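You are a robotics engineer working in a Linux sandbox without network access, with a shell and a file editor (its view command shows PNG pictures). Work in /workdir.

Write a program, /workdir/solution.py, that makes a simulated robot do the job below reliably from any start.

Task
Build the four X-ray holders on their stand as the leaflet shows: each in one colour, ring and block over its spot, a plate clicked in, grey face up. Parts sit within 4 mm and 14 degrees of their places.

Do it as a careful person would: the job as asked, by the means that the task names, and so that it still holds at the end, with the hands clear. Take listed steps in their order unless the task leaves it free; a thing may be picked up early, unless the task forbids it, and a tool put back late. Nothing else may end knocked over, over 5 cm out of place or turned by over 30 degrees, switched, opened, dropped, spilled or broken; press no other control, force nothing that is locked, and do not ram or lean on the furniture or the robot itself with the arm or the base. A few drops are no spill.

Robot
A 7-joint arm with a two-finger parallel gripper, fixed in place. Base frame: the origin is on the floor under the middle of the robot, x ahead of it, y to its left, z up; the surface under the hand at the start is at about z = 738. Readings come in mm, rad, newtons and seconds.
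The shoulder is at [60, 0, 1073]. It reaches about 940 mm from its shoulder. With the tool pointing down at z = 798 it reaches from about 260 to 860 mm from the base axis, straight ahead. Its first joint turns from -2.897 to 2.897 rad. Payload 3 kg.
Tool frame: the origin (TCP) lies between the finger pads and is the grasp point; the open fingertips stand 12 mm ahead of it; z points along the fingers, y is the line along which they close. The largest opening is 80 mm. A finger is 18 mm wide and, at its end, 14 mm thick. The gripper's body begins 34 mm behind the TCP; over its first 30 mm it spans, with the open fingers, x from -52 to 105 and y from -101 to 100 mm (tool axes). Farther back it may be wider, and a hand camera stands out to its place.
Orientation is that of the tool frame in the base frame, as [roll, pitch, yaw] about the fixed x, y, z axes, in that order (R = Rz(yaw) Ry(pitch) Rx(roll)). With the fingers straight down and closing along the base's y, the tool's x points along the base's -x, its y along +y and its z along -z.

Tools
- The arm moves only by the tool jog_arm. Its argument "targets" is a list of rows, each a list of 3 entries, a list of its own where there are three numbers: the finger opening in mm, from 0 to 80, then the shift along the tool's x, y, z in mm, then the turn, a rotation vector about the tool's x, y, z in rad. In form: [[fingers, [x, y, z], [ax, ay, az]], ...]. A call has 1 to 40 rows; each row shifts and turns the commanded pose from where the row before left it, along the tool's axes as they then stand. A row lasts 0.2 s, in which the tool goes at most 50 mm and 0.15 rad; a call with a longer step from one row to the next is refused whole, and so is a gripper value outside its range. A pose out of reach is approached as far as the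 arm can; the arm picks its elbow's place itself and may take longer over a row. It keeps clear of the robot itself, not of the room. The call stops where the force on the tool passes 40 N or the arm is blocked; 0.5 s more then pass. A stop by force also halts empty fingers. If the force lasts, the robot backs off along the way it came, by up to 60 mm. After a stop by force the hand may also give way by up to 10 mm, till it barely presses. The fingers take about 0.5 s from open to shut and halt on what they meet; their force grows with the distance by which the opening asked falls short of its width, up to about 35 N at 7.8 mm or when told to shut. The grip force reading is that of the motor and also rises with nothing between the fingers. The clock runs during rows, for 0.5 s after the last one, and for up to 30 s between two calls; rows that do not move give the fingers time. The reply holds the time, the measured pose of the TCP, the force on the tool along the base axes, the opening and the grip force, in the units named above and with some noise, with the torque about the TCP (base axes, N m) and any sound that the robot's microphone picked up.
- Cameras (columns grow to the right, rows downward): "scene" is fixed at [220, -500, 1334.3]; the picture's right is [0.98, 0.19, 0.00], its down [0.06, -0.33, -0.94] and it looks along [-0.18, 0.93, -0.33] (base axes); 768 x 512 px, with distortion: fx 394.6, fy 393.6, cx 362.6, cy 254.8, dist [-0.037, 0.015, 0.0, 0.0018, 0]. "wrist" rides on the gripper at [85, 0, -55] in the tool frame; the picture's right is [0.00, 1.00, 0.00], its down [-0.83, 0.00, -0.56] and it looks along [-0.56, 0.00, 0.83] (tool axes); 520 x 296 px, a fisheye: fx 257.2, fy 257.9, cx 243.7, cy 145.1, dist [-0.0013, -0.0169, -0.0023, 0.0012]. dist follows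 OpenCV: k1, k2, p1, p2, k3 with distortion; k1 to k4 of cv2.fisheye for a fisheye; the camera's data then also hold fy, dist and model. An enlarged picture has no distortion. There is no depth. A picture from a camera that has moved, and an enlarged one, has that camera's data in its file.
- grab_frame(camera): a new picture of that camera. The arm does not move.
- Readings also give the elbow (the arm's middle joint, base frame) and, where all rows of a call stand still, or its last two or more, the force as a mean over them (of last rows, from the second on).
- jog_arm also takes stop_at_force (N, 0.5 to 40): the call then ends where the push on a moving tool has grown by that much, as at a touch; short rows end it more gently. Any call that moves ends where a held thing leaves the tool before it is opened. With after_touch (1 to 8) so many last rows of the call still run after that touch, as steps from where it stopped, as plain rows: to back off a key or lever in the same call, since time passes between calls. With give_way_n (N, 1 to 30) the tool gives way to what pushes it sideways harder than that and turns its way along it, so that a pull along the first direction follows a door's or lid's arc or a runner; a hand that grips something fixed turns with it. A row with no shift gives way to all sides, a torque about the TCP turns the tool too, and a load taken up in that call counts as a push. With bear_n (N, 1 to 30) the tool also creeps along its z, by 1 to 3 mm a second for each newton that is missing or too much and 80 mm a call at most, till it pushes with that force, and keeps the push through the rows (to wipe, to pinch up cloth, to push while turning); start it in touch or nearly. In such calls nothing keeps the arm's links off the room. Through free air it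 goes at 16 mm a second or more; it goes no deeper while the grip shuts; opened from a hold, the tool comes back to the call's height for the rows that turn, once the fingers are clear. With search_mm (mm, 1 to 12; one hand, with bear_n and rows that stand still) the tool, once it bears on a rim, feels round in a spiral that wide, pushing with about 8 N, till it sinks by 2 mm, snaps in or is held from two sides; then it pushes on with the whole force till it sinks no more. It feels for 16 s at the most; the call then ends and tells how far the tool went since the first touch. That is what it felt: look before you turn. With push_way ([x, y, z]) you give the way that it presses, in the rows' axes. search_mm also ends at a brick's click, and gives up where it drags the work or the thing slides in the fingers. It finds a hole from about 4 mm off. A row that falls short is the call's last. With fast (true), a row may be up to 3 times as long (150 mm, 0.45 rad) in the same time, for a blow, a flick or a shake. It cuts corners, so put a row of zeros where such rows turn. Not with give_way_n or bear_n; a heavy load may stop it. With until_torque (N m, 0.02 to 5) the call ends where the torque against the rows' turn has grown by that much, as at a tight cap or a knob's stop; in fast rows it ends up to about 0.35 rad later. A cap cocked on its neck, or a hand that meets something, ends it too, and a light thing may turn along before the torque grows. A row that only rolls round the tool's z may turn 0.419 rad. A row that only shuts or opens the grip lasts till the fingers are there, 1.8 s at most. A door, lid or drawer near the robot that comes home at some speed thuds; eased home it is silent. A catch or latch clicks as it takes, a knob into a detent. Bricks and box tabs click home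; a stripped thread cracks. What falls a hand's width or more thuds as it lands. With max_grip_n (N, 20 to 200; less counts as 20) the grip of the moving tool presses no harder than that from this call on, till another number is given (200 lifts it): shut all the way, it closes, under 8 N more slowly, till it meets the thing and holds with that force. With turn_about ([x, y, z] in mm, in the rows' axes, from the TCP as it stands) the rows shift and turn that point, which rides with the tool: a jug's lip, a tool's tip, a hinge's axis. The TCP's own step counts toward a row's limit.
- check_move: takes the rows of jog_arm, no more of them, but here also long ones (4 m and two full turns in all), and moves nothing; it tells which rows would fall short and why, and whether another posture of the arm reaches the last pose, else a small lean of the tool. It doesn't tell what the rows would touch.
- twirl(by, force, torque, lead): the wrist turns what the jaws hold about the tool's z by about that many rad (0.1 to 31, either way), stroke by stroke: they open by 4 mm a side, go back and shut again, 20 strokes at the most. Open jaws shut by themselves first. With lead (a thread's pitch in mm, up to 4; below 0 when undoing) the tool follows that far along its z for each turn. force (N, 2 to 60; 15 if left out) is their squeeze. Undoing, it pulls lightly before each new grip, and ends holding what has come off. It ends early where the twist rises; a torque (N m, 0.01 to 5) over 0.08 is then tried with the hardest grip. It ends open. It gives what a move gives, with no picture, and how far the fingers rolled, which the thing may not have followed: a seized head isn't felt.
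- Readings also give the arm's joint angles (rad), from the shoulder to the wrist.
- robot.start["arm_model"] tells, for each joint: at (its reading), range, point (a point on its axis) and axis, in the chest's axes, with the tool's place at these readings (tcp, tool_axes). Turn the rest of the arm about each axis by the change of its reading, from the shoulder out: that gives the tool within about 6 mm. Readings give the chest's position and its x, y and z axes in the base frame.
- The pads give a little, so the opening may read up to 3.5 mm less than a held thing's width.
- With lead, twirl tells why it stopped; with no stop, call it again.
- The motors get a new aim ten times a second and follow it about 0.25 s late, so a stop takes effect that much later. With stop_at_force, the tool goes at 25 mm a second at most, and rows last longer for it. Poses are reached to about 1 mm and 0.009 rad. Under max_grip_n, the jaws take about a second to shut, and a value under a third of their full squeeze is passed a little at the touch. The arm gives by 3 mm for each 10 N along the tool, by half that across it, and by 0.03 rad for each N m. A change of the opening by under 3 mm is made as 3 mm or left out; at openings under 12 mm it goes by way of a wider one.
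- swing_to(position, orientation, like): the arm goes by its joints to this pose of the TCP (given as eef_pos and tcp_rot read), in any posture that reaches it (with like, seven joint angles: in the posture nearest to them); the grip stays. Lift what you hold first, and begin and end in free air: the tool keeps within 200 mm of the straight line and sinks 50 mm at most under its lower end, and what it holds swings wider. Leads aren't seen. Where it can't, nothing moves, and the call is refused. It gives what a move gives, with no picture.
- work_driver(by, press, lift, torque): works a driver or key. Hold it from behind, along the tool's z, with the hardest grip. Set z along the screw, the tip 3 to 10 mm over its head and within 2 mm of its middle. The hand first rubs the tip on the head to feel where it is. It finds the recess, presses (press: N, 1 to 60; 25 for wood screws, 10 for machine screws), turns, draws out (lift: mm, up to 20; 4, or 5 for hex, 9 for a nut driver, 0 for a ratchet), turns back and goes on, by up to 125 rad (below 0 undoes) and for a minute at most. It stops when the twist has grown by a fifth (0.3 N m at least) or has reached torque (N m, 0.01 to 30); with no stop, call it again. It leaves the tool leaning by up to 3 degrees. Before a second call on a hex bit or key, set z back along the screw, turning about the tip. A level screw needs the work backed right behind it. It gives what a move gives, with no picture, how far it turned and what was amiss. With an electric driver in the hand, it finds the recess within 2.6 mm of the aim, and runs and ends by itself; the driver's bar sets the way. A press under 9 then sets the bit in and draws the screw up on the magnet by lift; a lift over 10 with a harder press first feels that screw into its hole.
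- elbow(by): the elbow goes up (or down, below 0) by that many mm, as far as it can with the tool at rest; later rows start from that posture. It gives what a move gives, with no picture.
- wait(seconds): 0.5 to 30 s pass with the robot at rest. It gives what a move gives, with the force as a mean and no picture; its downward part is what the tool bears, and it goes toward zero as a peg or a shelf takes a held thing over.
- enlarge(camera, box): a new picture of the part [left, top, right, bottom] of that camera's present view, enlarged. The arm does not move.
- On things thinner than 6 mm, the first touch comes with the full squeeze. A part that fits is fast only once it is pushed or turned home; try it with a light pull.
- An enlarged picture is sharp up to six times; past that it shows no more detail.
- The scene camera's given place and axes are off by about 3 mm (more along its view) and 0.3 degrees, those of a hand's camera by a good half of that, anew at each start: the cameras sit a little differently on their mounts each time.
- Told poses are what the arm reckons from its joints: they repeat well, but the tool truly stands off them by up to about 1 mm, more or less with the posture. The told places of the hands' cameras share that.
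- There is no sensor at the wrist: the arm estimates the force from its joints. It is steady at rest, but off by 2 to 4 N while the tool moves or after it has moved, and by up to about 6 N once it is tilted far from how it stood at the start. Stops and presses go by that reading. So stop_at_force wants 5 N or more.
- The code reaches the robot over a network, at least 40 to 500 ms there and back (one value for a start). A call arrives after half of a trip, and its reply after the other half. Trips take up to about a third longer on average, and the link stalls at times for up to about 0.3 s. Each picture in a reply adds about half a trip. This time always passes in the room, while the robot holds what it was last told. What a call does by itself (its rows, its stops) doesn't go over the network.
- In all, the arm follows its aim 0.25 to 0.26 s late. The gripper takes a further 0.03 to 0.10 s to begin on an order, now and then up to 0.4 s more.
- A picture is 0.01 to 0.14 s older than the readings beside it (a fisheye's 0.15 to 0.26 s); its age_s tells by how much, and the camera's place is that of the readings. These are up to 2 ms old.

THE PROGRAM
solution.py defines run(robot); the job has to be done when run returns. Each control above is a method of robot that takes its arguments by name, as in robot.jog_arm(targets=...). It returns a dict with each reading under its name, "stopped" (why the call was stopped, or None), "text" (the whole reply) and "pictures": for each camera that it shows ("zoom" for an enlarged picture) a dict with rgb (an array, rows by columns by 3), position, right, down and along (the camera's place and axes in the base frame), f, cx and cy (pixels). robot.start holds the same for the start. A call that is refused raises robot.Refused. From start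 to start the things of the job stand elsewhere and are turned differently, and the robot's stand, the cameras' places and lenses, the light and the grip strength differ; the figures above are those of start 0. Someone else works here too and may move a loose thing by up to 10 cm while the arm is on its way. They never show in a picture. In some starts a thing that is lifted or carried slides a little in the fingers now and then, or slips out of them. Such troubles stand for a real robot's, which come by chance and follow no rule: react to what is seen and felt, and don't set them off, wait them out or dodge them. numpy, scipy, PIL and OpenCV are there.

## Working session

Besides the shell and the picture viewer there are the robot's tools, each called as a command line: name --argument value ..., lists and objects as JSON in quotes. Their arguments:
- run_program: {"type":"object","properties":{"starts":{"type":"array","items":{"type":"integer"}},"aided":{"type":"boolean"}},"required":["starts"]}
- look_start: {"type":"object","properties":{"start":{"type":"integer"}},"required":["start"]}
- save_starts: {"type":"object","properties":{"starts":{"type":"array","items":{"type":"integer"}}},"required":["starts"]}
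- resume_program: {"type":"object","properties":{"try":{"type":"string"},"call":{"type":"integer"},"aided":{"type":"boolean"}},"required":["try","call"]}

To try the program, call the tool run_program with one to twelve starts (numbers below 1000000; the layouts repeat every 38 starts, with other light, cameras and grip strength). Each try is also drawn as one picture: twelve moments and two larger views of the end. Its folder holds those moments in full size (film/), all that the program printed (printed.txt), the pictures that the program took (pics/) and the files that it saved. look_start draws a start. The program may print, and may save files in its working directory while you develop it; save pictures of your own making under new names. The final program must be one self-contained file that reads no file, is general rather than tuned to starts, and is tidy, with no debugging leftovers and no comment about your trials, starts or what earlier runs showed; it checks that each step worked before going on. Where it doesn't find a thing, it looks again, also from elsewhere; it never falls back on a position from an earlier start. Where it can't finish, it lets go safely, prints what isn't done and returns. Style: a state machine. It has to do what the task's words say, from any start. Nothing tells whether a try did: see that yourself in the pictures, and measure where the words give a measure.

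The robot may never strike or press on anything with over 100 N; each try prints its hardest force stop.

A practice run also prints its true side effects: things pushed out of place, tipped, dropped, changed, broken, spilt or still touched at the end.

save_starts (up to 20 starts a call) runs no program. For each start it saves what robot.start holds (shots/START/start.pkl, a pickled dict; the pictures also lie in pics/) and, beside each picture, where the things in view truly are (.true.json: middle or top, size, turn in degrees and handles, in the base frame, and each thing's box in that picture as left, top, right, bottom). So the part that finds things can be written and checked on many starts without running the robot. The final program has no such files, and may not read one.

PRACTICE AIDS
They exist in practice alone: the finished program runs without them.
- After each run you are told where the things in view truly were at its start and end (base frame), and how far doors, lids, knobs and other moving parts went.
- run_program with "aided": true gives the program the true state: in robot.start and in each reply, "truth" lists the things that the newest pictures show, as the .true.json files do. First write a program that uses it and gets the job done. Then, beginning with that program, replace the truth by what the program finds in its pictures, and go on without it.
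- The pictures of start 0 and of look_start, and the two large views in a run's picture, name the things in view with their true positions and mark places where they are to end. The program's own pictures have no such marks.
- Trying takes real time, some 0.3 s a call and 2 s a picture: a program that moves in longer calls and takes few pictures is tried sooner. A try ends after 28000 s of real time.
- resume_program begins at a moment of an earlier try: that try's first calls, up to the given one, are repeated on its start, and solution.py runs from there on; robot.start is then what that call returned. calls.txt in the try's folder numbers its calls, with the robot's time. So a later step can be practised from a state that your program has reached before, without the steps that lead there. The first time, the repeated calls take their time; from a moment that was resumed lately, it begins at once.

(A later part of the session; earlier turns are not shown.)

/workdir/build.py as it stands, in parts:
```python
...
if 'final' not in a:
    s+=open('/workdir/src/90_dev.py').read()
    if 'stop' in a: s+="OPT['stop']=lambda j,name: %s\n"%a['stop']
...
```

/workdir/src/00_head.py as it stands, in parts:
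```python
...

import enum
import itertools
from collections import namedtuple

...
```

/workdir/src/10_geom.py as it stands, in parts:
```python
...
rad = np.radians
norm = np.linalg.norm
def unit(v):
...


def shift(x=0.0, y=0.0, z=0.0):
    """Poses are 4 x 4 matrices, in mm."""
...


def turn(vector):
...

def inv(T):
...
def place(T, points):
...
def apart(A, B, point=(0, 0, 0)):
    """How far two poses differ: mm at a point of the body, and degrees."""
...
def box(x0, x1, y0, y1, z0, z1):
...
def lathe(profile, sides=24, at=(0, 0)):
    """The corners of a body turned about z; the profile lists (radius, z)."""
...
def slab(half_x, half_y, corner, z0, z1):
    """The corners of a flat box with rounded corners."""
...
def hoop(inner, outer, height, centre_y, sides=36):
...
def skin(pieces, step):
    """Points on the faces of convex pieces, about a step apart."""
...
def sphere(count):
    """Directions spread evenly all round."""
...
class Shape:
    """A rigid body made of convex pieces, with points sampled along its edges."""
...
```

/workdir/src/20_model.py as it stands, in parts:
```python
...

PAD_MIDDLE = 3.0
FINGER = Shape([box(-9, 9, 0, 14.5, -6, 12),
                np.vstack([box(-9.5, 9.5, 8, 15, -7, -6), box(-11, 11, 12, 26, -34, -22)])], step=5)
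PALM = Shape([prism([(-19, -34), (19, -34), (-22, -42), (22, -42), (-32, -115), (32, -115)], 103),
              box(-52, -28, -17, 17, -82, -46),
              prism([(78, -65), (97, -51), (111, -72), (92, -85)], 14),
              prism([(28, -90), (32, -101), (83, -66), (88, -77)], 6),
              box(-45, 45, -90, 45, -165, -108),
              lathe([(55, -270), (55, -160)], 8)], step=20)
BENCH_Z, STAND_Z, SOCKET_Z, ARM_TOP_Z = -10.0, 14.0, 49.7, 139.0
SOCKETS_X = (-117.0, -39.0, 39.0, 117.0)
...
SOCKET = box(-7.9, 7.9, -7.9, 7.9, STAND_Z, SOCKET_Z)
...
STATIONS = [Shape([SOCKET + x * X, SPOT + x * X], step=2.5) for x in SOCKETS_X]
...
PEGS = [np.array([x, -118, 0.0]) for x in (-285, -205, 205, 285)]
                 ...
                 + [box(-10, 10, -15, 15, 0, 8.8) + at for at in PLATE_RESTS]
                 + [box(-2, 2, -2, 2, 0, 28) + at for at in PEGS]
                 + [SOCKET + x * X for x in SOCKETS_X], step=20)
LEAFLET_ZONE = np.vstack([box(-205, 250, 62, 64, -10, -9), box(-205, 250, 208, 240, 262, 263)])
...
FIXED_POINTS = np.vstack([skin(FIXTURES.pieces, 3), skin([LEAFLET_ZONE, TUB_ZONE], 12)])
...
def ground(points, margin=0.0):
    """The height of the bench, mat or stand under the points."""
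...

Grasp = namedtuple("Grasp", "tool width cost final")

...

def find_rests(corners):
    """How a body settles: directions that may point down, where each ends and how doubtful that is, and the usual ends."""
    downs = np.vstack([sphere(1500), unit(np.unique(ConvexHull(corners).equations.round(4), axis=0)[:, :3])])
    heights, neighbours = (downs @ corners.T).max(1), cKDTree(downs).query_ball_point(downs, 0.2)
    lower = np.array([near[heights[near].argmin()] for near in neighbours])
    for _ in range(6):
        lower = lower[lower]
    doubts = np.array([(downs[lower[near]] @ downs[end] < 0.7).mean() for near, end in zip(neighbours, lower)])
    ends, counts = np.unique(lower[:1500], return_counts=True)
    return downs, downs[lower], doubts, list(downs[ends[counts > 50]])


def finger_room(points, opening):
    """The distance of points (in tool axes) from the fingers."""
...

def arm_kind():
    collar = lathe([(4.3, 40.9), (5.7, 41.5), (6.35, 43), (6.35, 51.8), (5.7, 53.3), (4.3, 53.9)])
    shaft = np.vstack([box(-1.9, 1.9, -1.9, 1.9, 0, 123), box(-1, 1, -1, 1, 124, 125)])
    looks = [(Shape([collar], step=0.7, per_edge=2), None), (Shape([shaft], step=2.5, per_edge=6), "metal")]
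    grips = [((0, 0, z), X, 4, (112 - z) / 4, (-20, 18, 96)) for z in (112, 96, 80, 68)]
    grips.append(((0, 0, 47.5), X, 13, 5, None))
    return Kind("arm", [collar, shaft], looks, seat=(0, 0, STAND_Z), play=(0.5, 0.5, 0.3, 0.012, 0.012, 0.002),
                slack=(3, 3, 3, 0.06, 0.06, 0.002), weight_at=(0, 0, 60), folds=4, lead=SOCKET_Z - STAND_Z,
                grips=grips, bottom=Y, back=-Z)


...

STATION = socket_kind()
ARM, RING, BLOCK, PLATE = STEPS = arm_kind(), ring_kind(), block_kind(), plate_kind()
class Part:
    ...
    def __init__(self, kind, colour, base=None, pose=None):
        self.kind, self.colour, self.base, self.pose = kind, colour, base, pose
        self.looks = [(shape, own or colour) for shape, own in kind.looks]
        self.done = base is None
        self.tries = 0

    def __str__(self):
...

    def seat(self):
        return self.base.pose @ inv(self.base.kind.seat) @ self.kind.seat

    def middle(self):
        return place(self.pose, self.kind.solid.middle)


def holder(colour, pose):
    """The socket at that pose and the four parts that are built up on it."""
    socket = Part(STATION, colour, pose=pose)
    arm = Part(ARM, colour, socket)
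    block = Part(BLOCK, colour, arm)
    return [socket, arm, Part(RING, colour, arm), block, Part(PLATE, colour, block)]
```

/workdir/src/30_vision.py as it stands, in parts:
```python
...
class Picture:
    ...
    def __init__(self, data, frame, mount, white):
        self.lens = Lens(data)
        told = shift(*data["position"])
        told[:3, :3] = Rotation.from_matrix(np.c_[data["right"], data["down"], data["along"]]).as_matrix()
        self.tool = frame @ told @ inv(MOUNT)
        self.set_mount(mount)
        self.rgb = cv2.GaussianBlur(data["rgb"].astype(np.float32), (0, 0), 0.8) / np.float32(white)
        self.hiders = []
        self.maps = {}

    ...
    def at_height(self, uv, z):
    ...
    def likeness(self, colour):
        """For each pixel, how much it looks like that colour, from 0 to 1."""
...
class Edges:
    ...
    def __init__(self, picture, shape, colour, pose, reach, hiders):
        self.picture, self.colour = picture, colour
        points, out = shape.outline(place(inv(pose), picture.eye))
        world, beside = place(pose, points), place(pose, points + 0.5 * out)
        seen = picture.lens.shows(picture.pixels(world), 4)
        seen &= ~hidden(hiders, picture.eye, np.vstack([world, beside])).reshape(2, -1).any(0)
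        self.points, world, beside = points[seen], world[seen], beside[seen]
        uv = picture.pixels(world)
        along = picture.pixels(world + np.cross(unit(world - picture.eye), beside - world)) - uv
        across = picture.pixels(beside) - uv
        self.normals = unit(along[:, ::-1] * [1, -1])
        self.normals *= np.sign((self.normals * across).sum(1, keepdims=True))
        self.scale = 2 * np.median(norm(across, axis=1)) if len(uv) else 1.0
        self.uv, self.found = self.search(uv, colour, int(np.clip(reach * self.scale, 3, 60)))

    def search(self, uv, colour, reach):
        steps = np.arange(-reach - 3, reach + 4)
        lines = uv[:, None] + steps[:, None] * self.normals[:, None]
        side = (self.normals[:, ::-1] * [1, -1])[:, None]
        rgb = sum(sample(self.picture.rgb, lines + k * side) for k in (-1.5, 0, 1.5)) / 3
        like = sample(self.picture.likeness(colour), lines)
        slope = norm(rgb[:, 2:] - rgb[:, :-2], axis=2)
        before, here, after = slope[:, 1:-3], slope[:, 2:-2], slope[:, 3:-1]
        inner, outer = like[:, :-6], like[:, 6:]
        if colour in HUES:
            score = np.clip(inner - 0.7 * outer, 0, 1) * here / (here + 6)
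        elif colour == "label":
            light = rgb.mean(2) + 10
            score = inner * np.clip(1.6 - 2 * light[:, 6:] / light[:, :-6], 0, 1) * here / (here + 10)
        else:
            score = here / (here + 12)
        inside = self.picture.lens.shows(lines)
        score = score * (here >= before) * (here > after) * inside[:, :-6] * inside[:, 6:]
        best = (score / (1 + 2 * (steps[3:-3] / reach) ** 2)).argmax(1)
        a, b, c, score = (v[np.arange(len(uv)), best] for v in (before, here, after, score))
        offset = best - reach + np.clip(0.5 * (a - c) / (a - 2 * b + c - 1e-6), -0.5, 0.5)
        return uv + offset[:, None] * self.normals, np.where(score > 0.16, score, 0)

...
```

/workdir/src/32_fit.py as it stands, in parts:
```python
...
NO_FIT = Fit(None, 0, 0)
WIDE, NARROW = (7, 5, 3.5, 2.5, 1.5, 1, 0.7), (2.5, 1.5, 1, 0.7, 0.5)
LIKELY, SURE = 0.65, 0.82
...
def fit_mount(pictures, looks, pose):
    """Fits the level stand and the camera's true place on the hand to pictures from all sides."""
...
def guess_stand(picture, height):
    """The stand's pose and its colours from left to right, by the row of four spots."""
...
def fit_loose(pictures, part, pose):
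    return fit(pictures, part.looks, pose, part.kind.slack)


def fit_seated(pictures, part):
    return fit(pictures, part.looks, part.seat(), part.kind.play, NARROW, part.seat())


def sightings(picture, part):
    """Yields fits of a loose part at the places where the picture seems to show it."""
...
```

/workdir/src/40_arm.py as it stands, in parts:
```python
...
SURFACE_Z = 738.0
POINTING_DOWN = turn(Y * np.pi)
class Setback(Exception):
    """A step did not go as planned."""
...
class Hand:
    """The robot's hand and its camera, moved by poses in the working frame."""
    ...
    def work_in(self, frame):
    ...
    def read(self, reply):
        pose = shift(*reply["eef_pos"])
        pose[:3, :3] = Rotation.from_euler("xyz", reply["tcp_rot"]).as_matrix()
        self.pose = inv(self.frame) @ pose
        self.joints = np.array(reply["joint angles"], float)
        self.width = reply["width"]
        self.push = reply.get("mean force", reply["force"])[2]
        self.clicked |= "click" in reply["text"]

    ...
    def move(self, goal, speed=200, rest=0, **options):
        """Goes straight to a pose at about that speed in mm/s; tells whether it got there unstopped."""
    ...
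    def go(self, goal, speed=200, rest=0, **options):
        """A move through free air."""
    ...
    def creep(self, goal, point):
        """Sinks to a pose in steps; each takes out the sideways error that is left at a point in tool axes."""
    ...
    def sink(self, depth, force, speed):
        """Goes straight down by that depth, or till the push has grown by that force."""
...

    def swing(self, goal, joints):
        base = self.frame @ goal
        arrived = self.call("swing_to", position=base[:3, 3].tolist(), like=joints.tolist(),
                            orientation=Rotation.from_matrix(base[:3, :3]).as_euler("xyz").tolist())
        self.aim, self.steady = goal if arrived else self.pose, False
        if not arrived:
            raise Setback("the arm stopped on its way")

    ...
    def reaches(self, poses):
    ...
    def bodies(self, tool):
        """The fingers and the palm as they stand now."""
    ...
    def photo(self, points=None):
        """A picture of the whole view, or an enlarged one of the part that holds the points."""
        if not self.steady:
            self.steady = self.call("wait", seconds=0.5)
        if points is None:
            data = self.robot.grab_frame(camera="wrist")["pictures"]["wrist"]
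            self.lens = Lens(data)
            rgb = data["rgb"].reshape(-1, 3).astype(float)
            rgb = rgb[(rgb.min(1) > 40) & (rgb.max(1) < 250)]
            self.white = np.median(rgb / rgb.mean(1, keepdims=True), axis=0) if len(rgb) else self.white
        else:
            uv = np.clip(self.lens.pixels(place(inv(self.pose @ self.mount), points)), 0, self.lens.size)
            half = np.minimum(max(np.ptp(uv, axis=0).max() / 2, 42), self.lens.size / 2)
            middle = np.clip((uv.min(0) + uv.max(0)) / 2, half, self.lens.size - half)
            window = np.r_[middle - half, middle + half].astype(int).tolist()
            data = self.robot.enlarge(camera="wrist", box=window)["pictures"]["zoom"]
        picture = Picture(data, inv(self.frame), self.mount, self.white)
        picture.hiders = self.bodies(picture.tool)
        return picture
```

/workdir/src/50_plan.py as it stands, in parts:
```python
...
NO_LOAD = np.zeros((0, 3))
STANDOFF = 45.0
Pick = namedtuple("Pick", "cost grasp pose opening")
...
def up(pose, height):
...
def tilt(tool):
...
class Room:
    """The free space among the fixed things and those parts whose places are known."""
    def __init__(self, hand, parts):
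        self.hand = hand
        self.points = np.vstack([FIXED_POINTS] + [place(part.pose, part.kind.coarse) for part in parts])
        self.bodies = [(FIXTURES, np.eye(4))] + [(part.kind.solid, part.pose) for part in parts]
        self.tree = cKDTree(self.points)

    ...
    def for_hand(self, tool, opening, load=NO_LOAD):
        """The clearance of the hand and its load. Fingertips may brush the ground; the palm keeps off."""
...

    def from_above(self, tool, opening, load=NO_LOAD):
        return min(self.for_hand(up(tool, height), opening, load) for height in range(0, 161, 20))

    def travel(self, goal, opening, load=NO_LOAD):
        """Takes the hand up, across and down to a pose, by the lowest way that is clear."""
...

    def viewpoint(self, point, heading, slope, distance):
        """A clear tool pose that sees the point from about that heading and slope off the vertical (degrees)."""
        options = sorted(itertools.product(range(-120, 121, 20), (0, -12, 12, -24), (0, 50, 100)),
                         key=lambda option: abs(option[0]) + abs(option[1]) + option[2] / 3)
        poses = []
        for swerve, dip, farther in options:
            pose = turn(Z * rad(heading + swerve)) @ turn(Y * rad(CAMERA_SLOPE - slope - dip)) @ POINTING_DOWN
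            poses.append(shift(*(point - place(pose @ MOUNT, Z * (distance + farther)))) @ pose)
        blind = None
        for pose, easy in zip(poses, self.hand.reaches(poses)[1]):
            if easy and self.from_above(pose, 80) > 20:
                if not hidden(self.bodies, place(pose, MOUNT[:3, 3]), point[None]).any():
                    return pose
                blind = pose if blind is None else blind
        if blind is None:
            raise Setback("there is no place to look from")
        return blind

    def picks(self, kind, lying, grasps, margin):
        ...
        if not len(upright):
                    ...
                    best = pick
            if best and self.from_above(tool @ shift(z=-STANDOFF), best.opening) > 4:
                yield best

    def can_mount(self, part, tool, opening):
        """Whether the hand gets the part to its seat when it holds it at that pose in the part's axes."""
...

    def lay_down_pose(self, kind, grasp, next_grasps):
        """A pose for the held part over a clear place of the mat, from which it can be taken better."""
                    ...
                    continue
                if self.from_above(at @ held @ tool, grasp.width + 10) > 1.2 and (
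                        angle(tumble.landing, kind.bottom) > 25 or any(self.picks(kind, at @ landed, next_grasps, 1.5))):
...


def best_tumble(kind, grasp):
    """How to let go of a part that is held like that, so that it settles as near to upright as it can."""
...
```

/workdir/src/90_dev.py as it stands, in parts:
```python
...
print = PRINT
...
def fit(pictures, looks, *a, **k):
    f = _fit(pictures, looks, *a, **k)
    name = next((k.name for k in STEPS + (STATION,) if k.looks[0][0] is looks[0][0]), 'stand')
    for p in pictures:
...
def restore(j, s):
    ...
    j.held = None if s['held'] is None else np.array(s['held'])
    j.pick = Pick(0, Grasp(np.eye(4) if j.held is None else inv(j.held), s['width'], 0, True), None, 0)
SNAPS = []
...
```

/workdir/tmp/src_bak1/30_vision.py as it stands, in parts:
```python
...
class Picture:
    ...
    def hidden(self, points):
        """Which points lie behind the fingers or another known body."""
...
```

View /workdir/tmp/a.png

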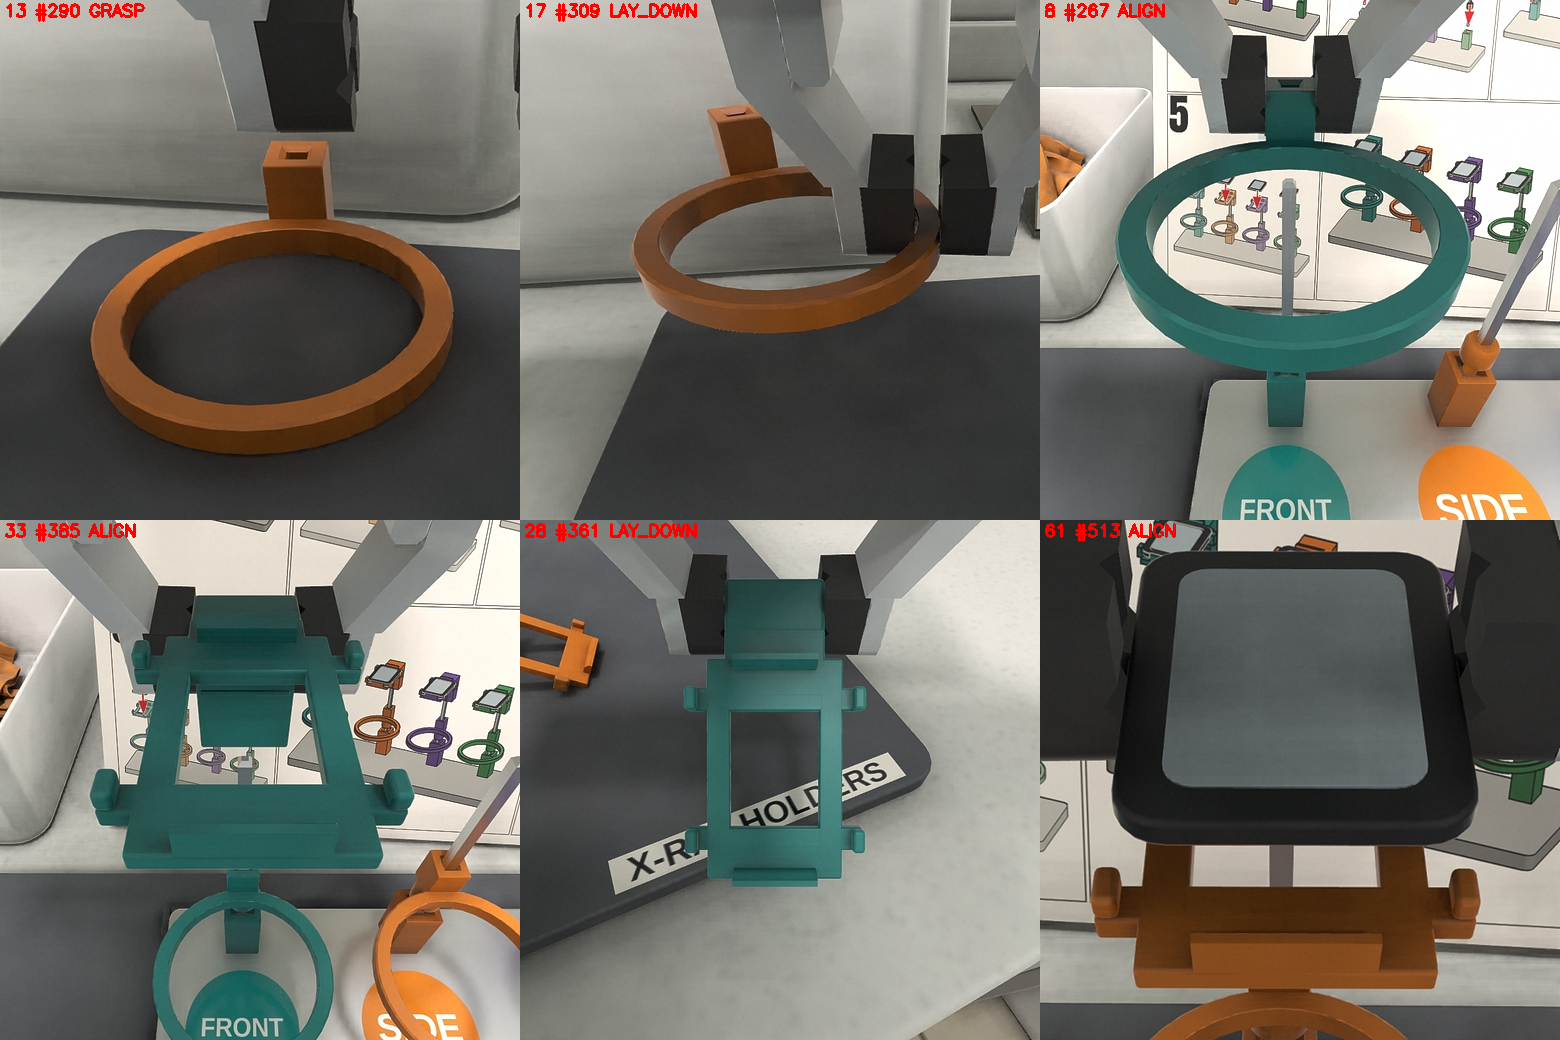

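```bash
cd /workdir && python3 - <<'EOF'
p='/workdir/src/00_head.py'; s=open(p).read()
s=s.replace("import enum\n","import enum\nimport functools\n")
open(p,'w').write(s)

p='/workdir/src/20_model.py'; s=open(p).read()
a=s.index('Grasp = namedtuple'); b=s.index('def find_rests')
s=s[:a]+'''Grip = namedtuple("Grip", "point closing width cost leans", defaults=[None])
Grasp = namedtuple("Grasp", "tool width cost final")


class Kind:
    """One kind of part.

    pieces, weight_at, folds: its convex pieces, its centre of gravity and its symmetry about z.
    looks, under: the shapes seen in pictures, upright and upside down, each with its colour
        (None for the holder's own).
    seat, play: its place over the socket's foot, and how loosely it sits there.
    slack: how far a guess of its pose may be off, along and about its axes.
    lead, release, funnel: how high over the seat it enters and is let go, and how far off it may enter.
    grips: where the pads can hold it. Those to mount it by list the least, best and most degrees
        by which the hand may lean toward the robot.
    push: the tool's pose and opening for pressing it home with the fingertips.
    bottom, back: it is easiest to take with these directions down and away from the robot.
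    """

    def __init__(self, name, pieces, looks, seat, play, under=None, slack=(6, 6, 6, 0.3, 0.3, 0.3),
                 weight_at=(0, 0, 0), folds=1, lead=0, release=0, funnel=1.5, grips=(), push=None, bottom=-Z, back=Y):
        self.name, self.looks, self.under = name, looks, under or looks
        self.seat, self.play, self.slack = shift(*seat), play, slack
        self.lead, self.release, self.funnel = lead, release, funnel
        self.grips, self.push, self.bottom, self.back = grips, push, bottom, back
        self.solid = Shape(pieces, step=6)
        self.fine, self.coarse = skin(pieces, 1.4), skin(pieces, 3)
        self.symmetries = [turn(Z * 2 * np.pi * k / folds) for k in range(folds)]
        self.downs, self.landings, self.doubts, self.rests = find_rests(self.solid.corners - weight_at)

    @functools.cached_property
    def grasps(self):
        """The tool poses, in the part's axes, at which the pads hold it and nothing else touches it."""
        grasps = []
        for grip, side, (x, z, cost) in itertools.product(self.grips, (1, -1), PAD_SPOTS):
            axes = shift(*grip.point)
            axes[:3, :3] = np.c_[side * np.cross(grip.closing, Z), -side * grip.closing, -Z]
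            for lean in range(-180, 180, 6 if grip.leans else 12):
                tool = axes @ turn(-Y * rad(lean)) @ shift(-x, 0, -z)
                points = place(inv(tool), self.coarse)
                if all(finger_room(points, grip.width + gap) > 0.7 for gap in (2, 14)) and PALM.distance(points).min() > 4:
                    final = bool(grip.leans) and side == 1 and grip.leans[0] <= lean <= grip.leans[2]
                    off = 0.3 * abs(lean - grip.leans[1]) if final else 0
                    grasps.append(Grasp(tool, grip.width, grip.cost + cost + off, final))
        return grasps


'''+s[b:]
s=s.replace("PAD_MIDDLE = 3.0\n","PAD_MIDDLE = 5.0\nPAD_SPOTS = [(0, 6.5, 0), (0, 3, 2), (0, 9, 6), (0, 10.5, 14), (-7, 10, 18), (7, 10, 18)]\n")
a=s.index('def arm_kind'); b=s.index('STATION = socket_kind')
s=s[:a]+'''def fingertips_at(point, lean=0):
    """The tool's pose with its fingertips on a point, or their near edge if it leans toward the robot."""
    return shift(*point) @ turn(Z * np.pi / 2) @ turn(Y * rad(180 - lean)) @ shift(-9 if lean else 0, 0, -12)


def arm_kind():
    collar = lathe([(4.3, 40.9), (5.7, 41.5), (6.35, 43), (6.35, 51.8), (5.7, 53.3), (4.3, 53.9)])
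    shaft = np.vstack([box(-1.9, 1.9, -1.9, 1.9, 0, 123), box(-1, 1, -1, 1, 124, 125)])
    looks = [(Shape([collar], step=0.7, per_edge=2), None), (Shape([shaft], step=2.5, per_edge=6), "metal")]
    grips = [Grip((0, 0, z), X, 4, (109 - z) / 4, (-20, 18, 96)) for z in (109, 94, 80, 68)]
    grips.append(Grip((0, 0, 47.5), X, 13, 5))
    return Kind("arm", [collar, shaft], looks, seat=(0, 0, STAND_Z), play=(0.5, 0.5, 0.3, 0.012, 0.012, 0.002),
                slack=(3, 3, 3, 0.06, 0.06, 0.002), weight_at=(0, 0, 60), folds=4, lead=SOCKET_Z - STAND_Z,
                funnel=3, grips=grips, push=(fingertips_at((4, 0, 125)), 0), bottom=Y, back=-Z)


def ring_kind():
    pieces = hoop(26.15, 31.05, 6, -36) + [box(-5.9, 5.9, -6, 6, 0, 18)]
    grips = [Grip((0, 1.5, 13.5), X, 12, 0, (-12, 15, 36)), Grip((0, 3.5, 9), X, 12, 4), Grip((0, 0, 13.5), Y, 12, 2)]
    for a in rad(np.arange(-240, 61, 30)):
        way = np.array([np.cos(a), np.sin(a), 0])
        grips.append(Grip(27.8 * way + [0, -36, 3], way, 6.5, 1))
    return Kind("ring", pieces, [(Shape(pieces, step=2), None)], seat=(0, 0, 67), play=(1, 1, 1, 0.05, 0.05, 0.1),
                weight_at=(0, -25, 4.7), lead=ARM_TOP_Z - 67, release=27, grips=grips,
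                push=(fingertips_at((0, 1, 18), 42), 6))


def block_kind():
    low, top = 30.35, 33.0
    pieces = [box(-10.95, 10.95, -5.9, 5.9, 0, top), box(-10.95, 10.95, -12.5, -5, low, top),
              box(-15, 15, -22.9, -11.5, low, top), box(-15, 15, -60.5, -49.1, low, top)]
    for s in (-1, 1):
        pieces.append(box(10 * s, 15 * s, -50, -22, low, top))
        pieces.append(np.array([(x, -36 + s * y, top + z) for x in (-9.05, 9.05)
                                for y, z in ((24.5, 0), (24.5, 4.8), (23.2, 4.8), (21.9, 2.8), (21.9, 0))]))
        for y in (-51.5, -20.5):
            pieces.append(box(14 * s, 19.45 * s, y - 2.4, y + 2.4, low, top))
            pieces.append(box(17.1 * s, 19.45 * s, y - 2.4, y + 2.4, top, top + 3))
    grips = [Grip((0, 1, 21), X, 22, 0, (-30, 6, 24)), Grip((0, 0, 7), X, 22, 2), Grip((0, -36, 31.7), X, 30, 6)]
    grips += [Grip((x, 0, z), Y, 12, 2) for x in (-5, 5) for z in (7, 16)]
    return Kind("block", pieces, [(Shape(pieces), None)], seat=(0, 0, 116.8), play=(1, 1, 0.3, 0.03, 0.03, 0.05),
                weight_at=(0, -10.5, 21), lead=ARM_TOP_Z - 116.8, grips=grips, push=(fingertips_at((0, 0, top)), 0),
                bottom=unit(np.array([0, -0.49, -0.87])))


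def plate_kind():
    sleeve = slab(16.5, 21.5, 5, -1.5, 1.5)
    looks = [(Shape([slab(12.1, 17.1, 3.2, 1.5, 1.55)], step=0.7), "light")]
    grips = [Grip((0, 0, 0), X, 33, 0, (-6, 0, 24)), Grip((0, -12, 0), X, 33, 2), Grip((0, 12, 0), X, 33, 2),
             Grip((0, 0, 0), Y, 43, 3)]
    return Kind("plate", [sleeve], looks, under=[(Shape([sleeve], step=0.7), "dark")], seat=(0, -36, 151.4),
                play=(2, 2, 2, 0.1, 0.1, 0.1), slack=(6, 6, 6, 0.1, 0.1, 0.3), folds=2, lead=5, funnel=0.7,
                grips=grips, push=(fingertips_at((0, 0, 1.5)), 0))


'''+s[b:]
s=s.replace('''        self.looks = [(shape, own or colour) for shape, own in kind.looks]
        self.done = base is None
''','''        self.done = base is None
        self.pressed = kind is not PLATE
''')
s=s.replace('''    def seat(self):''','''    def looks(self, pose):
        return [(shape, own or self.colour) for shape, own in (self.kind.looks if pose[2, 2] > 0 else self.kind.under)]

    def seat(self):''')
open(p,'w').write(s)

p='/workdir/src/30_vision.py'; s=open(p).read()
s=s.replace('''        elif colour == "label":
            light = rgb.mean(2) + 10
            score = inner * np.clip(1.6 - 2 * light[:, 6:] / light[:, :-6], 0, 1) * here / (here + 10)
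''','''        elif colour == "light":
            score = inner * np.clip(1.6 - 2 * light[:, 6:] / light[:, :-6], 0, 1) * here / (here + 10)
        elif colour == "dark":
            score = inner * np.clip(3.8 - 4 * light[:, :-6] / light[:, 6:], 0, 1) * here / (here + 4)
''')
s=s.replace("        inner, outer = like[:, :-6], like[:, 6:]\n","        inner, outer, light = like[:, :-6], like[:, 6:], rgb.mean(2) + 10\n")
open(p,'w').write(s)

p='/workdir/src/32_fit.py'; s=open(p).read()
s=s.replace("fit(pictures, part.looks, pose, part.kind.slack)","fit(pictures, part.looks(pose), pose, part.kind.slack)")
s=s.replace("    return fit(pictures, part.looks, part.seat(), part.kind.play, NARROW, part.seat())","""    seat = part.seat()
    return fit(pictures, part.looks(seat), seat, part.kind.play, (3.5,) + NARROW, seat)


def fit_again(picture, part, pose):
    \"\"\"Refines a pose that has been measured before.\"\"\"
    return fit([picture], part.looks(pose), pose, (0.6, 0.6, 0.3, 0.008, 0.008, 0.008), NARROW)""")
open(p,'w').write(s)

p='/workdir/src/40_arm.py'; s=open(p).read()
s=s.replace('''self.clicked |= "click" in reply["text"]''','''self.clicked |= any(sound in str(reply.get("heard")) for sound in ("snap", "click"))''')
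s=s.replace('''    def swing(self''','''    def bear_down(self, force, is_home):
        """Pushes down step by step till is_home() or till the push reaches that force, then eases off."""
        for _ in range(24):
            if is_home() or self.push > force or not self.move(shift(z=-2.5) @ self.aim, rest=1):
                break
        home = is_home()
        self.move(shift(z=self.pose[2, 3] - self.aim[2, 3]) @ self.aim, 50)
        return home

    def swing(self''')
open(p,'w').write(s)

p='/workdir/src/50_plan.py'; s=open(p).read()
s=s.replace("(0, -12, 12, -24), (0, 50, 100))","(0, -12, 12, -24, 24), (0, 50, 100, 180))")
open(p,'w').write(s)
EOF
cat > src/60_job.py <<'EOF'
# ---------------------------------------------------------------- the job

State = enum.Enum("State", "FIND_STAND CALIBRATE SURVEY CHOOSE LOCATE SEARCH PLAN GRASP LAY_DOWN CARRY ALIGN "
                           "INSERT VERIFY PRESS RECOVER INSPECT PARK DONE")
MOST_TRIES, MOST_SETBACKS = 9, 50
LIGHT_PUSH, FIRM_PUSH = 10, 29
IN_HAND = (3, 0.5, 3, 0.015, 0.15, 0.03)
PROBES = [(0, 0), (0, 0), (1, 0), (-1, 0), (0, 1), (0, -1)]
SURVEY_VIEWS = [(-250, -120, 0), (250, -120, 0), (0, -150, 0)]
SEARCH_VIEWS = SURVEY_VIEWS + [(0, -20, 60), (0, -20, -60), (330, 40, 0), (-400, -150, 0), (420, -200, 0), (-200, 40, 0)]


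class Job:
    """The state machine. Each state is a method that returns the next state or raises Setback."""

    def __init__(self, robot):
        self.hand = Hand(robot)
        self.parts, self.grasps = [], []
        self.part = self.pick = self.held = self.last_seen = None
        self.setbacks = self.probes = 0

    def run(self):
        state = State.FIND_STAND
        while state is not State.DONE:
            try:
                state = getattr(self, state.name.lower())()
            except Setback as setback:
                print(f"{state.name}, {self.part or 'the stand'}: {setback}")
                self.setbacks += 1
                if state is State.PARK:
                    break
                state = State.RECOVER if self.setbacks < MOST_SETBACKS else State.PARK
        missing = [str(part) for part in self.parts if not part.done] if self.parts else ["all, as no stand was found"]
        print("Not done: " + "; ".join(missing) if missing else "All four holders are built.")

    # ---- looking

    def room(self, *without):
        return Room(self.hand, [part for part in self.parts if part.pose is not None and part not in without])

    def holder_of(self, part):
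        """The part, and what is already mounted of its holder."""
        return [other for other in self.parts if other.colour == part.colour and (other.done or other is part)]

    def mask(self, pictures, *without):
        """Notes what may hide things in the pictures: the hand, and all known parts but those given."""
        for picture in pictures:
            picture.hiders = picture.hand + self.room(*without).bodies
        return pictures

    def photo(self, points, *without):
        return self.mask([self.hand.photo(points)], *without)[0]

    def look(self, point, size, swerve, slope, distance, *without):
        """A picture of what lies within size of a point, taken from swerve degrees beside the robot's side."""
        outward, room = self.hand.outward(point), self.room()
        heading = np.degrees(np.arctan2(outward[1], outward[0])) + swerve
        room.travel(room.viewpoint(point, heading, slope, distance, self.room(*without).bodies), 80)
        return self.photo(point + size * sphere(30), *without)

    def overview(self, x, y, swerve):
        return self.look(np.array([x, y, 30.0]), 200, swerve, 22, 380)

    def measure(self, part, swerve):
        """Finds a loose part at or near its known place, from two sides; tells whether it is there."""
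        kind = part.kind
        for _ in range(2):
            slope, middle = 48 if kind is ARM and part.pose[2, 2] > 0.7 else 28, part.middle()
            pictures = [self.look(middle, kind.solid.radius + 22, swerve + side, slope, 220, part) for side in (-25, 25)]
            found = fit_loose(pictures, part, part.pose)
            if found.share < SURE:
                found = max([found] + [fit_loose(pictures, part, seen.pose) for seen in sightings(pictures[1], part)], key=merit)
            part.pose = found.pose if found.share > LIKELY else None
            if part.pose is None or norm(part.middle() - middle) < 25:
                break
        return part.pose is not None

    def measure_held(self, *also):
        """Measures how the part lies in the fingers, where it may have slid or swung; returns the picture."""
        hand, part = self.hand, self.part
        self.check_hold()
        corners = place(hand.pose @ self.held, part.kind.solid.corners)
        picture = self.photo(np.vstack([corners + 8 * way for way in sphere(12)] + list(also)), part)
        pads, best = picture.tool @ shift(z=PAD_MIDDLE), NO_FIT
        for swing, slide in sorted(itertools.product(range(-72, 73, 6), (0, 6, 12)), key=lambda s: abs(s[0]) + s[1]):
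            guess = up(pads @ turn(Y * rad(swing)) @ shift(z=-PAD_MIDDLE) @ self.held, -slide)
            best = max(best, fit([picture], part.looks(guess), guess, IN_HAND, WIDE[1:] + (0.5,), pads), key=merit)
            if best.share > SURE:
                break
        if best.share < LIKELY:
            raise Setback("it does not show in the fingers")
        self.held = inv(picture.tool) @ best.pose
        return picture

    def measure_holder(self, part):
        """Looks at the part's holder from two sides and notes which of its parts sit in their seats."""
        socket, *mounted = self.holder_of(part)
        for sides, slope in (((-30, 30), 52), ((55, -55), 40)):
            point = place(socket.pose, [0, -15, 95])
            pictures = [self.look(point, 75, side, slope, 205, socket, *mounted) for side in sides]
            for other in mounted:
                other.pose = other.seat() if other.base.pose is not None else None
            for other in mounted:
                other.done = other.base.done and self.is_seated(other, self.mask(pictures, other))
            if all(other.done for other in mounted):
                break

    @staticmethod
    def is_seated(part, pictures):
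        found = fit_seated(pictures, part)
        if found.share < 0.75:
            higher = [fit_loose(pictures, part, up(part.seat(), height)) for height in np.arange(0, part.kind.lead + 5, 7)]
            found = max([found] + higher, key=merit)
        part.pose = found.pose if found.share > LIKELY else None
        return part.pose is not None and part.is_home()

    def check_hold(self):
        if not -3 < self.hand.width - self.pick.grasp.width < 2:
            raise Setback("it is not in the fingers")

    def let_go(self):
        hand = self.hand
        if self.held is not None:
            self.part.pose, self.held = hand.pose @ self.held, None
        hand.grip(min(hand.width + 10, 80))
        hand.move(up(hand.aim, 30), 100)

    # ---- the states

    def find_stand(self):
        hand = self.hand
        picture = hand.photo()
        coloured = np.argwhere(sum(picture.likeness(colour) for colour in ("teal", "purple", "green")) > 0.6)
        toward = np.median(picture.at_height(coloured[:, ::-1], SURFACE_Z), 0) if len(coloured) > 50 else hand.pose[:3, 3]
        for swerve in rad([0, -25, 25, -50, 50, -75, 75]):
            pose = turn(Z * (np.arctan2(toward[1], toward[0]) + swerve)) @ shift(520, 0, SURFACE_Z + 310) @ POINTING_DOWN
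            hand.swing(pose, hand.reaches(pose)[0][0])
            guess = guess_stand(hand.photo(), SURFACE_Z + 25)
            if guess:
                hand.work_in(guess[0])
                self.parts = [part for x, colour in zip(SOCKETS_X, guess[1]) for part in holder(colour, shift(x))]
                return State.CALIBRATE
        return State.DONE

    def calibrate(self):
        """Measures the stand from three sides, and with it the camera's true place on the hand."""
        hand, sockets = self.hand, [part for part in self.parts if part.kind is STATION]
        looks = [(shape, socket.colour) for shape, socket in zip(STATIONS, sockets)]
        pictures = []
        for swerve, slope, distance in ((0, 35, 380), (-65, 40, 380), (0, 20, 300), (65, 40, 380)):
            pictures.append(self.look(np.array([0, -30, 30.0]), 155, swerve, slope, distance, *sockets))
        rough = fit(pictures[:1], looks, np.eye(4), (20, 20, 20, 0.001, 0.001, 0.1), (20, 14, 10) + WIDE, np.eye(4))
        found, mount = fit_mount(pictures, looks, rough.pose)
        if found.share < 0.5:
            hand.work_in(np.eye(4))
            self.parts = []
            raise Setback("it is not where it seemed to be")
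        hand.mount = mount
        hand.work_in(hand.frame @ found.pose)
        return State.SURVEY

    def survey(self):
        """Notes roughly where all parts lie, so that the hand keeps clear of them."""
        pictures = [self.overview(*view) for view in SURVEY_VIEWS]
        for part in (part for kind in STEPS for part in self.parts if part.kind is kind):
            best = NO_FIT
            for seen in (seen for picture in self.mask(pictures) for seen in sightings(picture, part)):
                best = max(best, fit_loose(pictures, part, seen.pose), key=merit)
                if best.share > 0.8:
                    break
            part.pose = best.pose
        return State.CHOOSE

    def choose(self):
        """The next part in the leaflet's order; one that gave trouble waits for the others of its step."""
        for kind in STEPS:
            ready = [part for before, part in zip(self.parts, self.parts[1:]) if part.kind is kind and before.done
                     and not part.done and self.holder_of(part)[-1] is part and part.tries < MOST_TRIES]
            if ready:
                self.part = min(ready, key=lambda part: (part.tries // 3, -1e3 if part.pose is None else part.middle()[1]))
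                self.part.tries += 1
                return State.LOCATE
        return State.INSPECT

    def locate(self):
        part = self.part
        if part.pose is not None:
            self.last_seen = part.middle()
            if self.measure(part, (0, 0, 45, -45)[part.tries % 4]):
                return State.VERIFY if part.is_home() else State.PLAN
        return State.SEARCH

    def search(self):
        part = self.part
        nearby = [] if self.last_seen is None else [(*np.clip(self.last_seen[:2], (-350, -250), (350, -20)), 0)]
        for view in nearby + SEARCH_VIEWS:
            for seen in sorted(sightings(self.overview(*view), part), key=merit, reverse=True)[:2]:
                part.pose = seen.pose
                if self.measure(part, view[2]):
                    return State.VERIFY if part.is_home() else State.PLAN
        part.tries += 2
        raise Setback("it is nowhere to be seen")

    def plan(self):
        """Chooses a grip that can mount the part, or else one that can lay it down better."""
        part, kind, room = self.part, self.part.kind, self.room(self.part)
        margin = 1.2 if part.tries < 4 else 0.0
        self.grasps = self.room(*self.holder_of(part)).mounting(part, [grasp for grasp in kind.grasps if grasp.final])
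        picks = list(itertools.islice(room.picks(kind, part.pose, self.grasps, margin), 12))
        if picks:
            self.pick = min(picks, key=lambda pick: pick.cost)
            return State.GRASP
        others = [grasp._replace(cost=2 * grasp.cost + best_tumble(kind, grasp).cost, final=False) for grasp in kind.grasps
                  if min(tilt(part.pose @ symmetry @ grasp.tool) for symmetry in kind.symmetries) < 75]
        for self.pick in itertools.islice(room.picks(kind, part.pose, others, margin), 25):
            if room.lay_down_pose(kind, self.pick.grasp, self.grasps) is not None:
                return State.GRASP
        part.tries += 2
        raise Setback("there is no room to grip it")

    def grasp(self):
        hand, part, pick = self.hand, self.part, self.pick
        self.room().travel(pick.pose @ pick.grasp.tool @ shift(z=-STANDOFF), pick.opening)
        found = fit_again(self.photo(part.middle() + (part.kind.solid.radius + 5) * sphere(30), part), part, pick.pose)
        if found.share < LIKELY or apart(found.pose, pick.pose, pick.grasp.tool[:3, 3])[0] > 3:
            raise Setback("it has moved")
        if not hand.move(found.pose @ pick.grasp.tool, 25, rest=1, stop_at_force=8):
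            raise Setback("the fingers met something")
        hand.grip(0, max_grip_n=20 if part.kind is PLATE else 200)
        self.check_hold()
        self.held = inv(hand.pose) @ found.pose
        hand.go(up(hand.aim, 35), 50)
        return State.CARRY if pick.grasp.final else State.LAY_DOWN

    def lay_down(self):
        part, room = self.part, self.room(self.part)
        self.measure_held()
        pose = room.lay_down_pose(part.kind, self.pick.grasp._replace(tool=inv(self.held)), self.grasps)
        if pose is None:
            raise Setback("there is no room to lay it down")
        room.travel(up(pose @ inv(self.held), 25), 0, place(self.held, part.kind.coarse))
        self.check_hold()
        self.hand.sink(25, 6, 20)
        self.let_go()
        return State.CHOOSE

    def carry(self):
        part = self.part
        self.check_hold()
        self.room(part).travel(up(part.seat() @ inv(self.held), part.kind.lead + 22), 0, place(self.held, part.kind.coarse))
        self.probes = 0
        return State.ALIGN

    def align(self):
        """Brings the part right over its seat, by the way in which it is seen to lie in the fingers."""
        hand, part, kind = self.hand, self.part, self.part.kind
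        for _ in range(5):
            picture = self.measure_held(place(up(part.seat(), kind.lead - 15), kind.solid.corners * 1.3))
            if not self.room(*self.holder_of(part)).mounting(part, [self.pick.grasp._replace(tool=inv(self.held))]):
                break
            part.pose = hand.pose @ self.held
            base = fit_again(self.mask([picture], part.base)[0], part.base, part.base.pose)
            part.base.pose = base.pose if base.share > SURE else part.base.pose
            over = shift(*np.multiply(PROBES[self.probes], kind.funnel), kind.lead + 8) @ part.seat() @ inv(self.held)
            length, degrees = apart(hand.pose, over)
            if length < 3 and degrees < 1.5:
                hand.creep(up(over, -6), self.held[:3, 3])
                return State.INSERT
            hand.go(over, 60, rest=2)
        return State.LAY_DOWN

    def insert(self):
        """Lowers the part into its seat; where it catches, it is aligned anew and tried a little aside."""
        hand, part, kind = self.hand, self.part, self.part.kind
        start, end = hand.aim, up(part.seat() @ inv(self.held), kind.release)[2, 3]
        idle, hand.clicked = hand.push, False

        def is_home():
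            return hand.clicked or hand.pose[2, 3] < end - 2 if kind is PLATE else hand.pose[2, 3] < end + 2

        hand.sink(hand.pose[2, 3] - end + 1.5, 7, 20)
        entered = kind is PLATE or hand.pose[2, 3] < start[2, 3] - 6
        if is_home() or hand.bear_down(idle + (FIRM_PUSH if entered else LIGHT_PUSH), is_home):
            part.pressed |= hand.clicked
            self.let_go()
            return State.VERIFY
        hand.go(up(start, 8), 50)
        self.probes += 1
        return State.ALIGN if self.probes < len(PROBES) else State.LAY_DOWN

    def verify(self):
        part = self.part
        self.last_seen = place(part.seat(), part.kind.solid.middle)
        self.measure_holder(part)
        part.done &= part.pressed
        if not part.done and part.base.done and part.pose is not None and part.is_in_line() and part.tries < MOST_TRIES:
            return State.PRESS
        return State.CHOOSE

    def press(self):
        """Presses a part that stands proud of its seat home with the fingertips."""
        hand, part = self.hand, self.part
        tool, opening = part.kind.push
        part.tries += 2
        end = part.seat() @ tool
        height = part.pose[2, 3] - part.seat()[2, 3] + 8
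        self.room().travel(up(end, part.kind.lead + 20), opening)
        idle, hand.clicked = hand.push, False
        hand.sink(part.kind.lead + 20 - height, 7, 25)
        hand.sink(height, 7, 15)
        hand.bear_down(idle + FIRM_PUSH, lambda: hand.clicked or part.kind is not PLATE and hand.pose[2, 3] < end[2, 3] + 1)
        hand.go(up(end, part.kind.lead + 20), 100)
        part.pressed = True
        return State.VERIFY

    def recover(self):
        """Frees the hand after a setback. A part that it still holds is laid down, not dropped."""
        hand = self.hand
        if self.held is not None and hand.width > 2 and self.part.tries < MOST_TRIES:
            self.part.tries += 1
            hand.move(up(hand.aim, 30), 100)
            return State.LAY_DOWN
        if self.held is not None:
            self.last_seen, self.part.pose, self.held = hand.pose[:3, 3], None, None
        self.let_go()
        return State.CHOOSE if self.parts else State.FIND_STAND

    def inspect(self):
        """A last look at each holder, as later work may have disturbed it."""
        done = [part for part in self.parts if part.done]
        for self.part in done:
            if self.part.kind is ARM:
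                self.measure_holder(self.part)
        return State.PARK if all(part.done for part in done) else State.CHOOSE

    def park(self):
        self.hand.move(up(self.hand.aim, max(0, 280 - self.hand.aim[2, 3])))
        return State.DONE


def run(robot):
    Job(robot).run()
EOF
python3 - <<'EOF'
p='/workdir/src/20_model.py'; s=open(p).read()
s=s.replace('''        return place(self.pose, self.kind.solid.middle)
''','''        return place(self.pose, self.kind.solid.middle)

    def is_in_line(self):
        """Whether it stands in or straight over its seat, turned the right way."""
        off, degrees = inv(self.seat()) @ self.pose, min(apart(self.seat(), self.pose @ s)[1] for s in self.kind.symmetries)
        return norm(off[:2, 3]) < 2.2 and off[2, 3] < self.kind.lead and degrees < 9

    def is_home(self):
        return self.is_in_line() and abs(self.pose[2, 3] - self.seat()[2, 3]) < (1.4 if self.kind is PLATE else 2.2)
''')
s=s.replace('''                 + [box(-2, 2, -2, 2, 0, 28) + at for at in PEGS]
                 + [SOCKET + x * X for x in SOCKETS_X], step=20)''','''                 + [box(-2, 2, -2, 2, 0, 28) + at for at in PEGS], step=20)''')
open(p,'w').write(s)
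p='/workdir/src/50_plan.py'; s=open(p).read()
s=s.replace("def viewpoint(self, point, heading, slope, distance):","def viewpoint(self, point, heading, slope, distance, hiders):").replace("hidden(self.bodies,","hidden(hiders,")
a=s.index('    def can_mount'); b=s.index('    def lay_down_pose')
s=s[:a]+'''    def mounting(self, part, grasps):
        """Those of the grasps by which the hand can bring the part into its seat."""
        tools = part.seat() @ np.array([grasp.tool for grasp in grasps])
        low, high = up(tools, part.kind.release), up(tools, part.kind.lead + 22)
        easy = self.hand.reaches(low)[1] & self.hand.reaches(high)[1]
        return [grasp for grasp, tool, ok in zip(grasps, low, easy) if ok and self.open_above(tool, grasp.width + 10, 1)]

'''+s[b:]
s=s.replace('''    def from_above(self, tool, opening, load=NO_LOAD):
        return min(self.for_hand(up(tool, height), opening, load) for height in range(0, 161, 20))''','''    def open_above(self, tool, opening, margin):
        """Whether the hand can come straight down to a pose with that clearance."""
        return all(self.for_hand(up(tool, height), opening) > margin for height in range(0, 141, 20))''')
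s=s.replace("self.from_above(pose, 80) > 20","self.open_above(pose, 80, 20)")
s=s.replace("self.from_above(tool @ shift(z=-STANDOFF), best.opening) > 4","self.open_above(tool @ shift(z=-STANDOFF), best.opening, 4)")
s=s.replace("self.from_above(at @ held @ tool, grasp.width + 10) > 1.2","self.open_above(at @ held @ tool, grasp.width + 10, 1.2)")
s=s.replace('''        self.points = np.vstack([FIXED_POINTS] + [place(part.pose, part.kind.coarse) for part in parts])
''','''        points = np.vstack([FIXED_POINTS] + [place(part.pose, part.kind.coarse) for part in parts])
        self.points = points[points[:, 2] > ground(points) + 0.7]
''')
open(p,'w').write(s)
p='/workdir/src/40_arm.py'; s=open(p).read()
s=s.replace("picture.hiders = self.bodies(picture.tool)","picture.hand = picture.hiders = self.bodies(picture.tool)")
open(p,'w').write(s)
p='/workdir/src/30_vision.py'; s=open(p).read()
s=s.replace("        self.hiders = []\n","        self.hand, self.hiders = [], []\n")
open(p,'w').write(s)
p='/workdir/src/90_dev.py'; s=open(p).read()
s=s.replace("if k.looks[0][0] is looks[0][0])","if looks[0][0] in (k.looks[0][0], k.under[0][0]))")
s=s.replace("    j.pick = Pick(","    for p in j.parts: p.pressed |= p.done\n    if j.part and j.part.base.done: j.grasps = j.room(*j.holder_of(j.part)).mounting(j.part, [g for g in j.part.kind.grasps if g.final])\n    j.pick = Pick(")
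open(p,'w').write(s)
EOF
python3 build.py "stop=j.setbacks>8"; time ./py -c "
from show import *
for k in STEPS: t=time.time(); print(k.name,len(k.grasps),sum(g.final for g in k.grasps),time.time()-t)"
```

```text
1568 lines
arm 2067 369 0.5992648601531982
ring 1322 42 0.7886679172515869
block 1783 45 0.7668867111206055
plate 1792 36 0.2131032943725586
real	0m3.381s
user	0m3.602s
sys	0m0.081s
```

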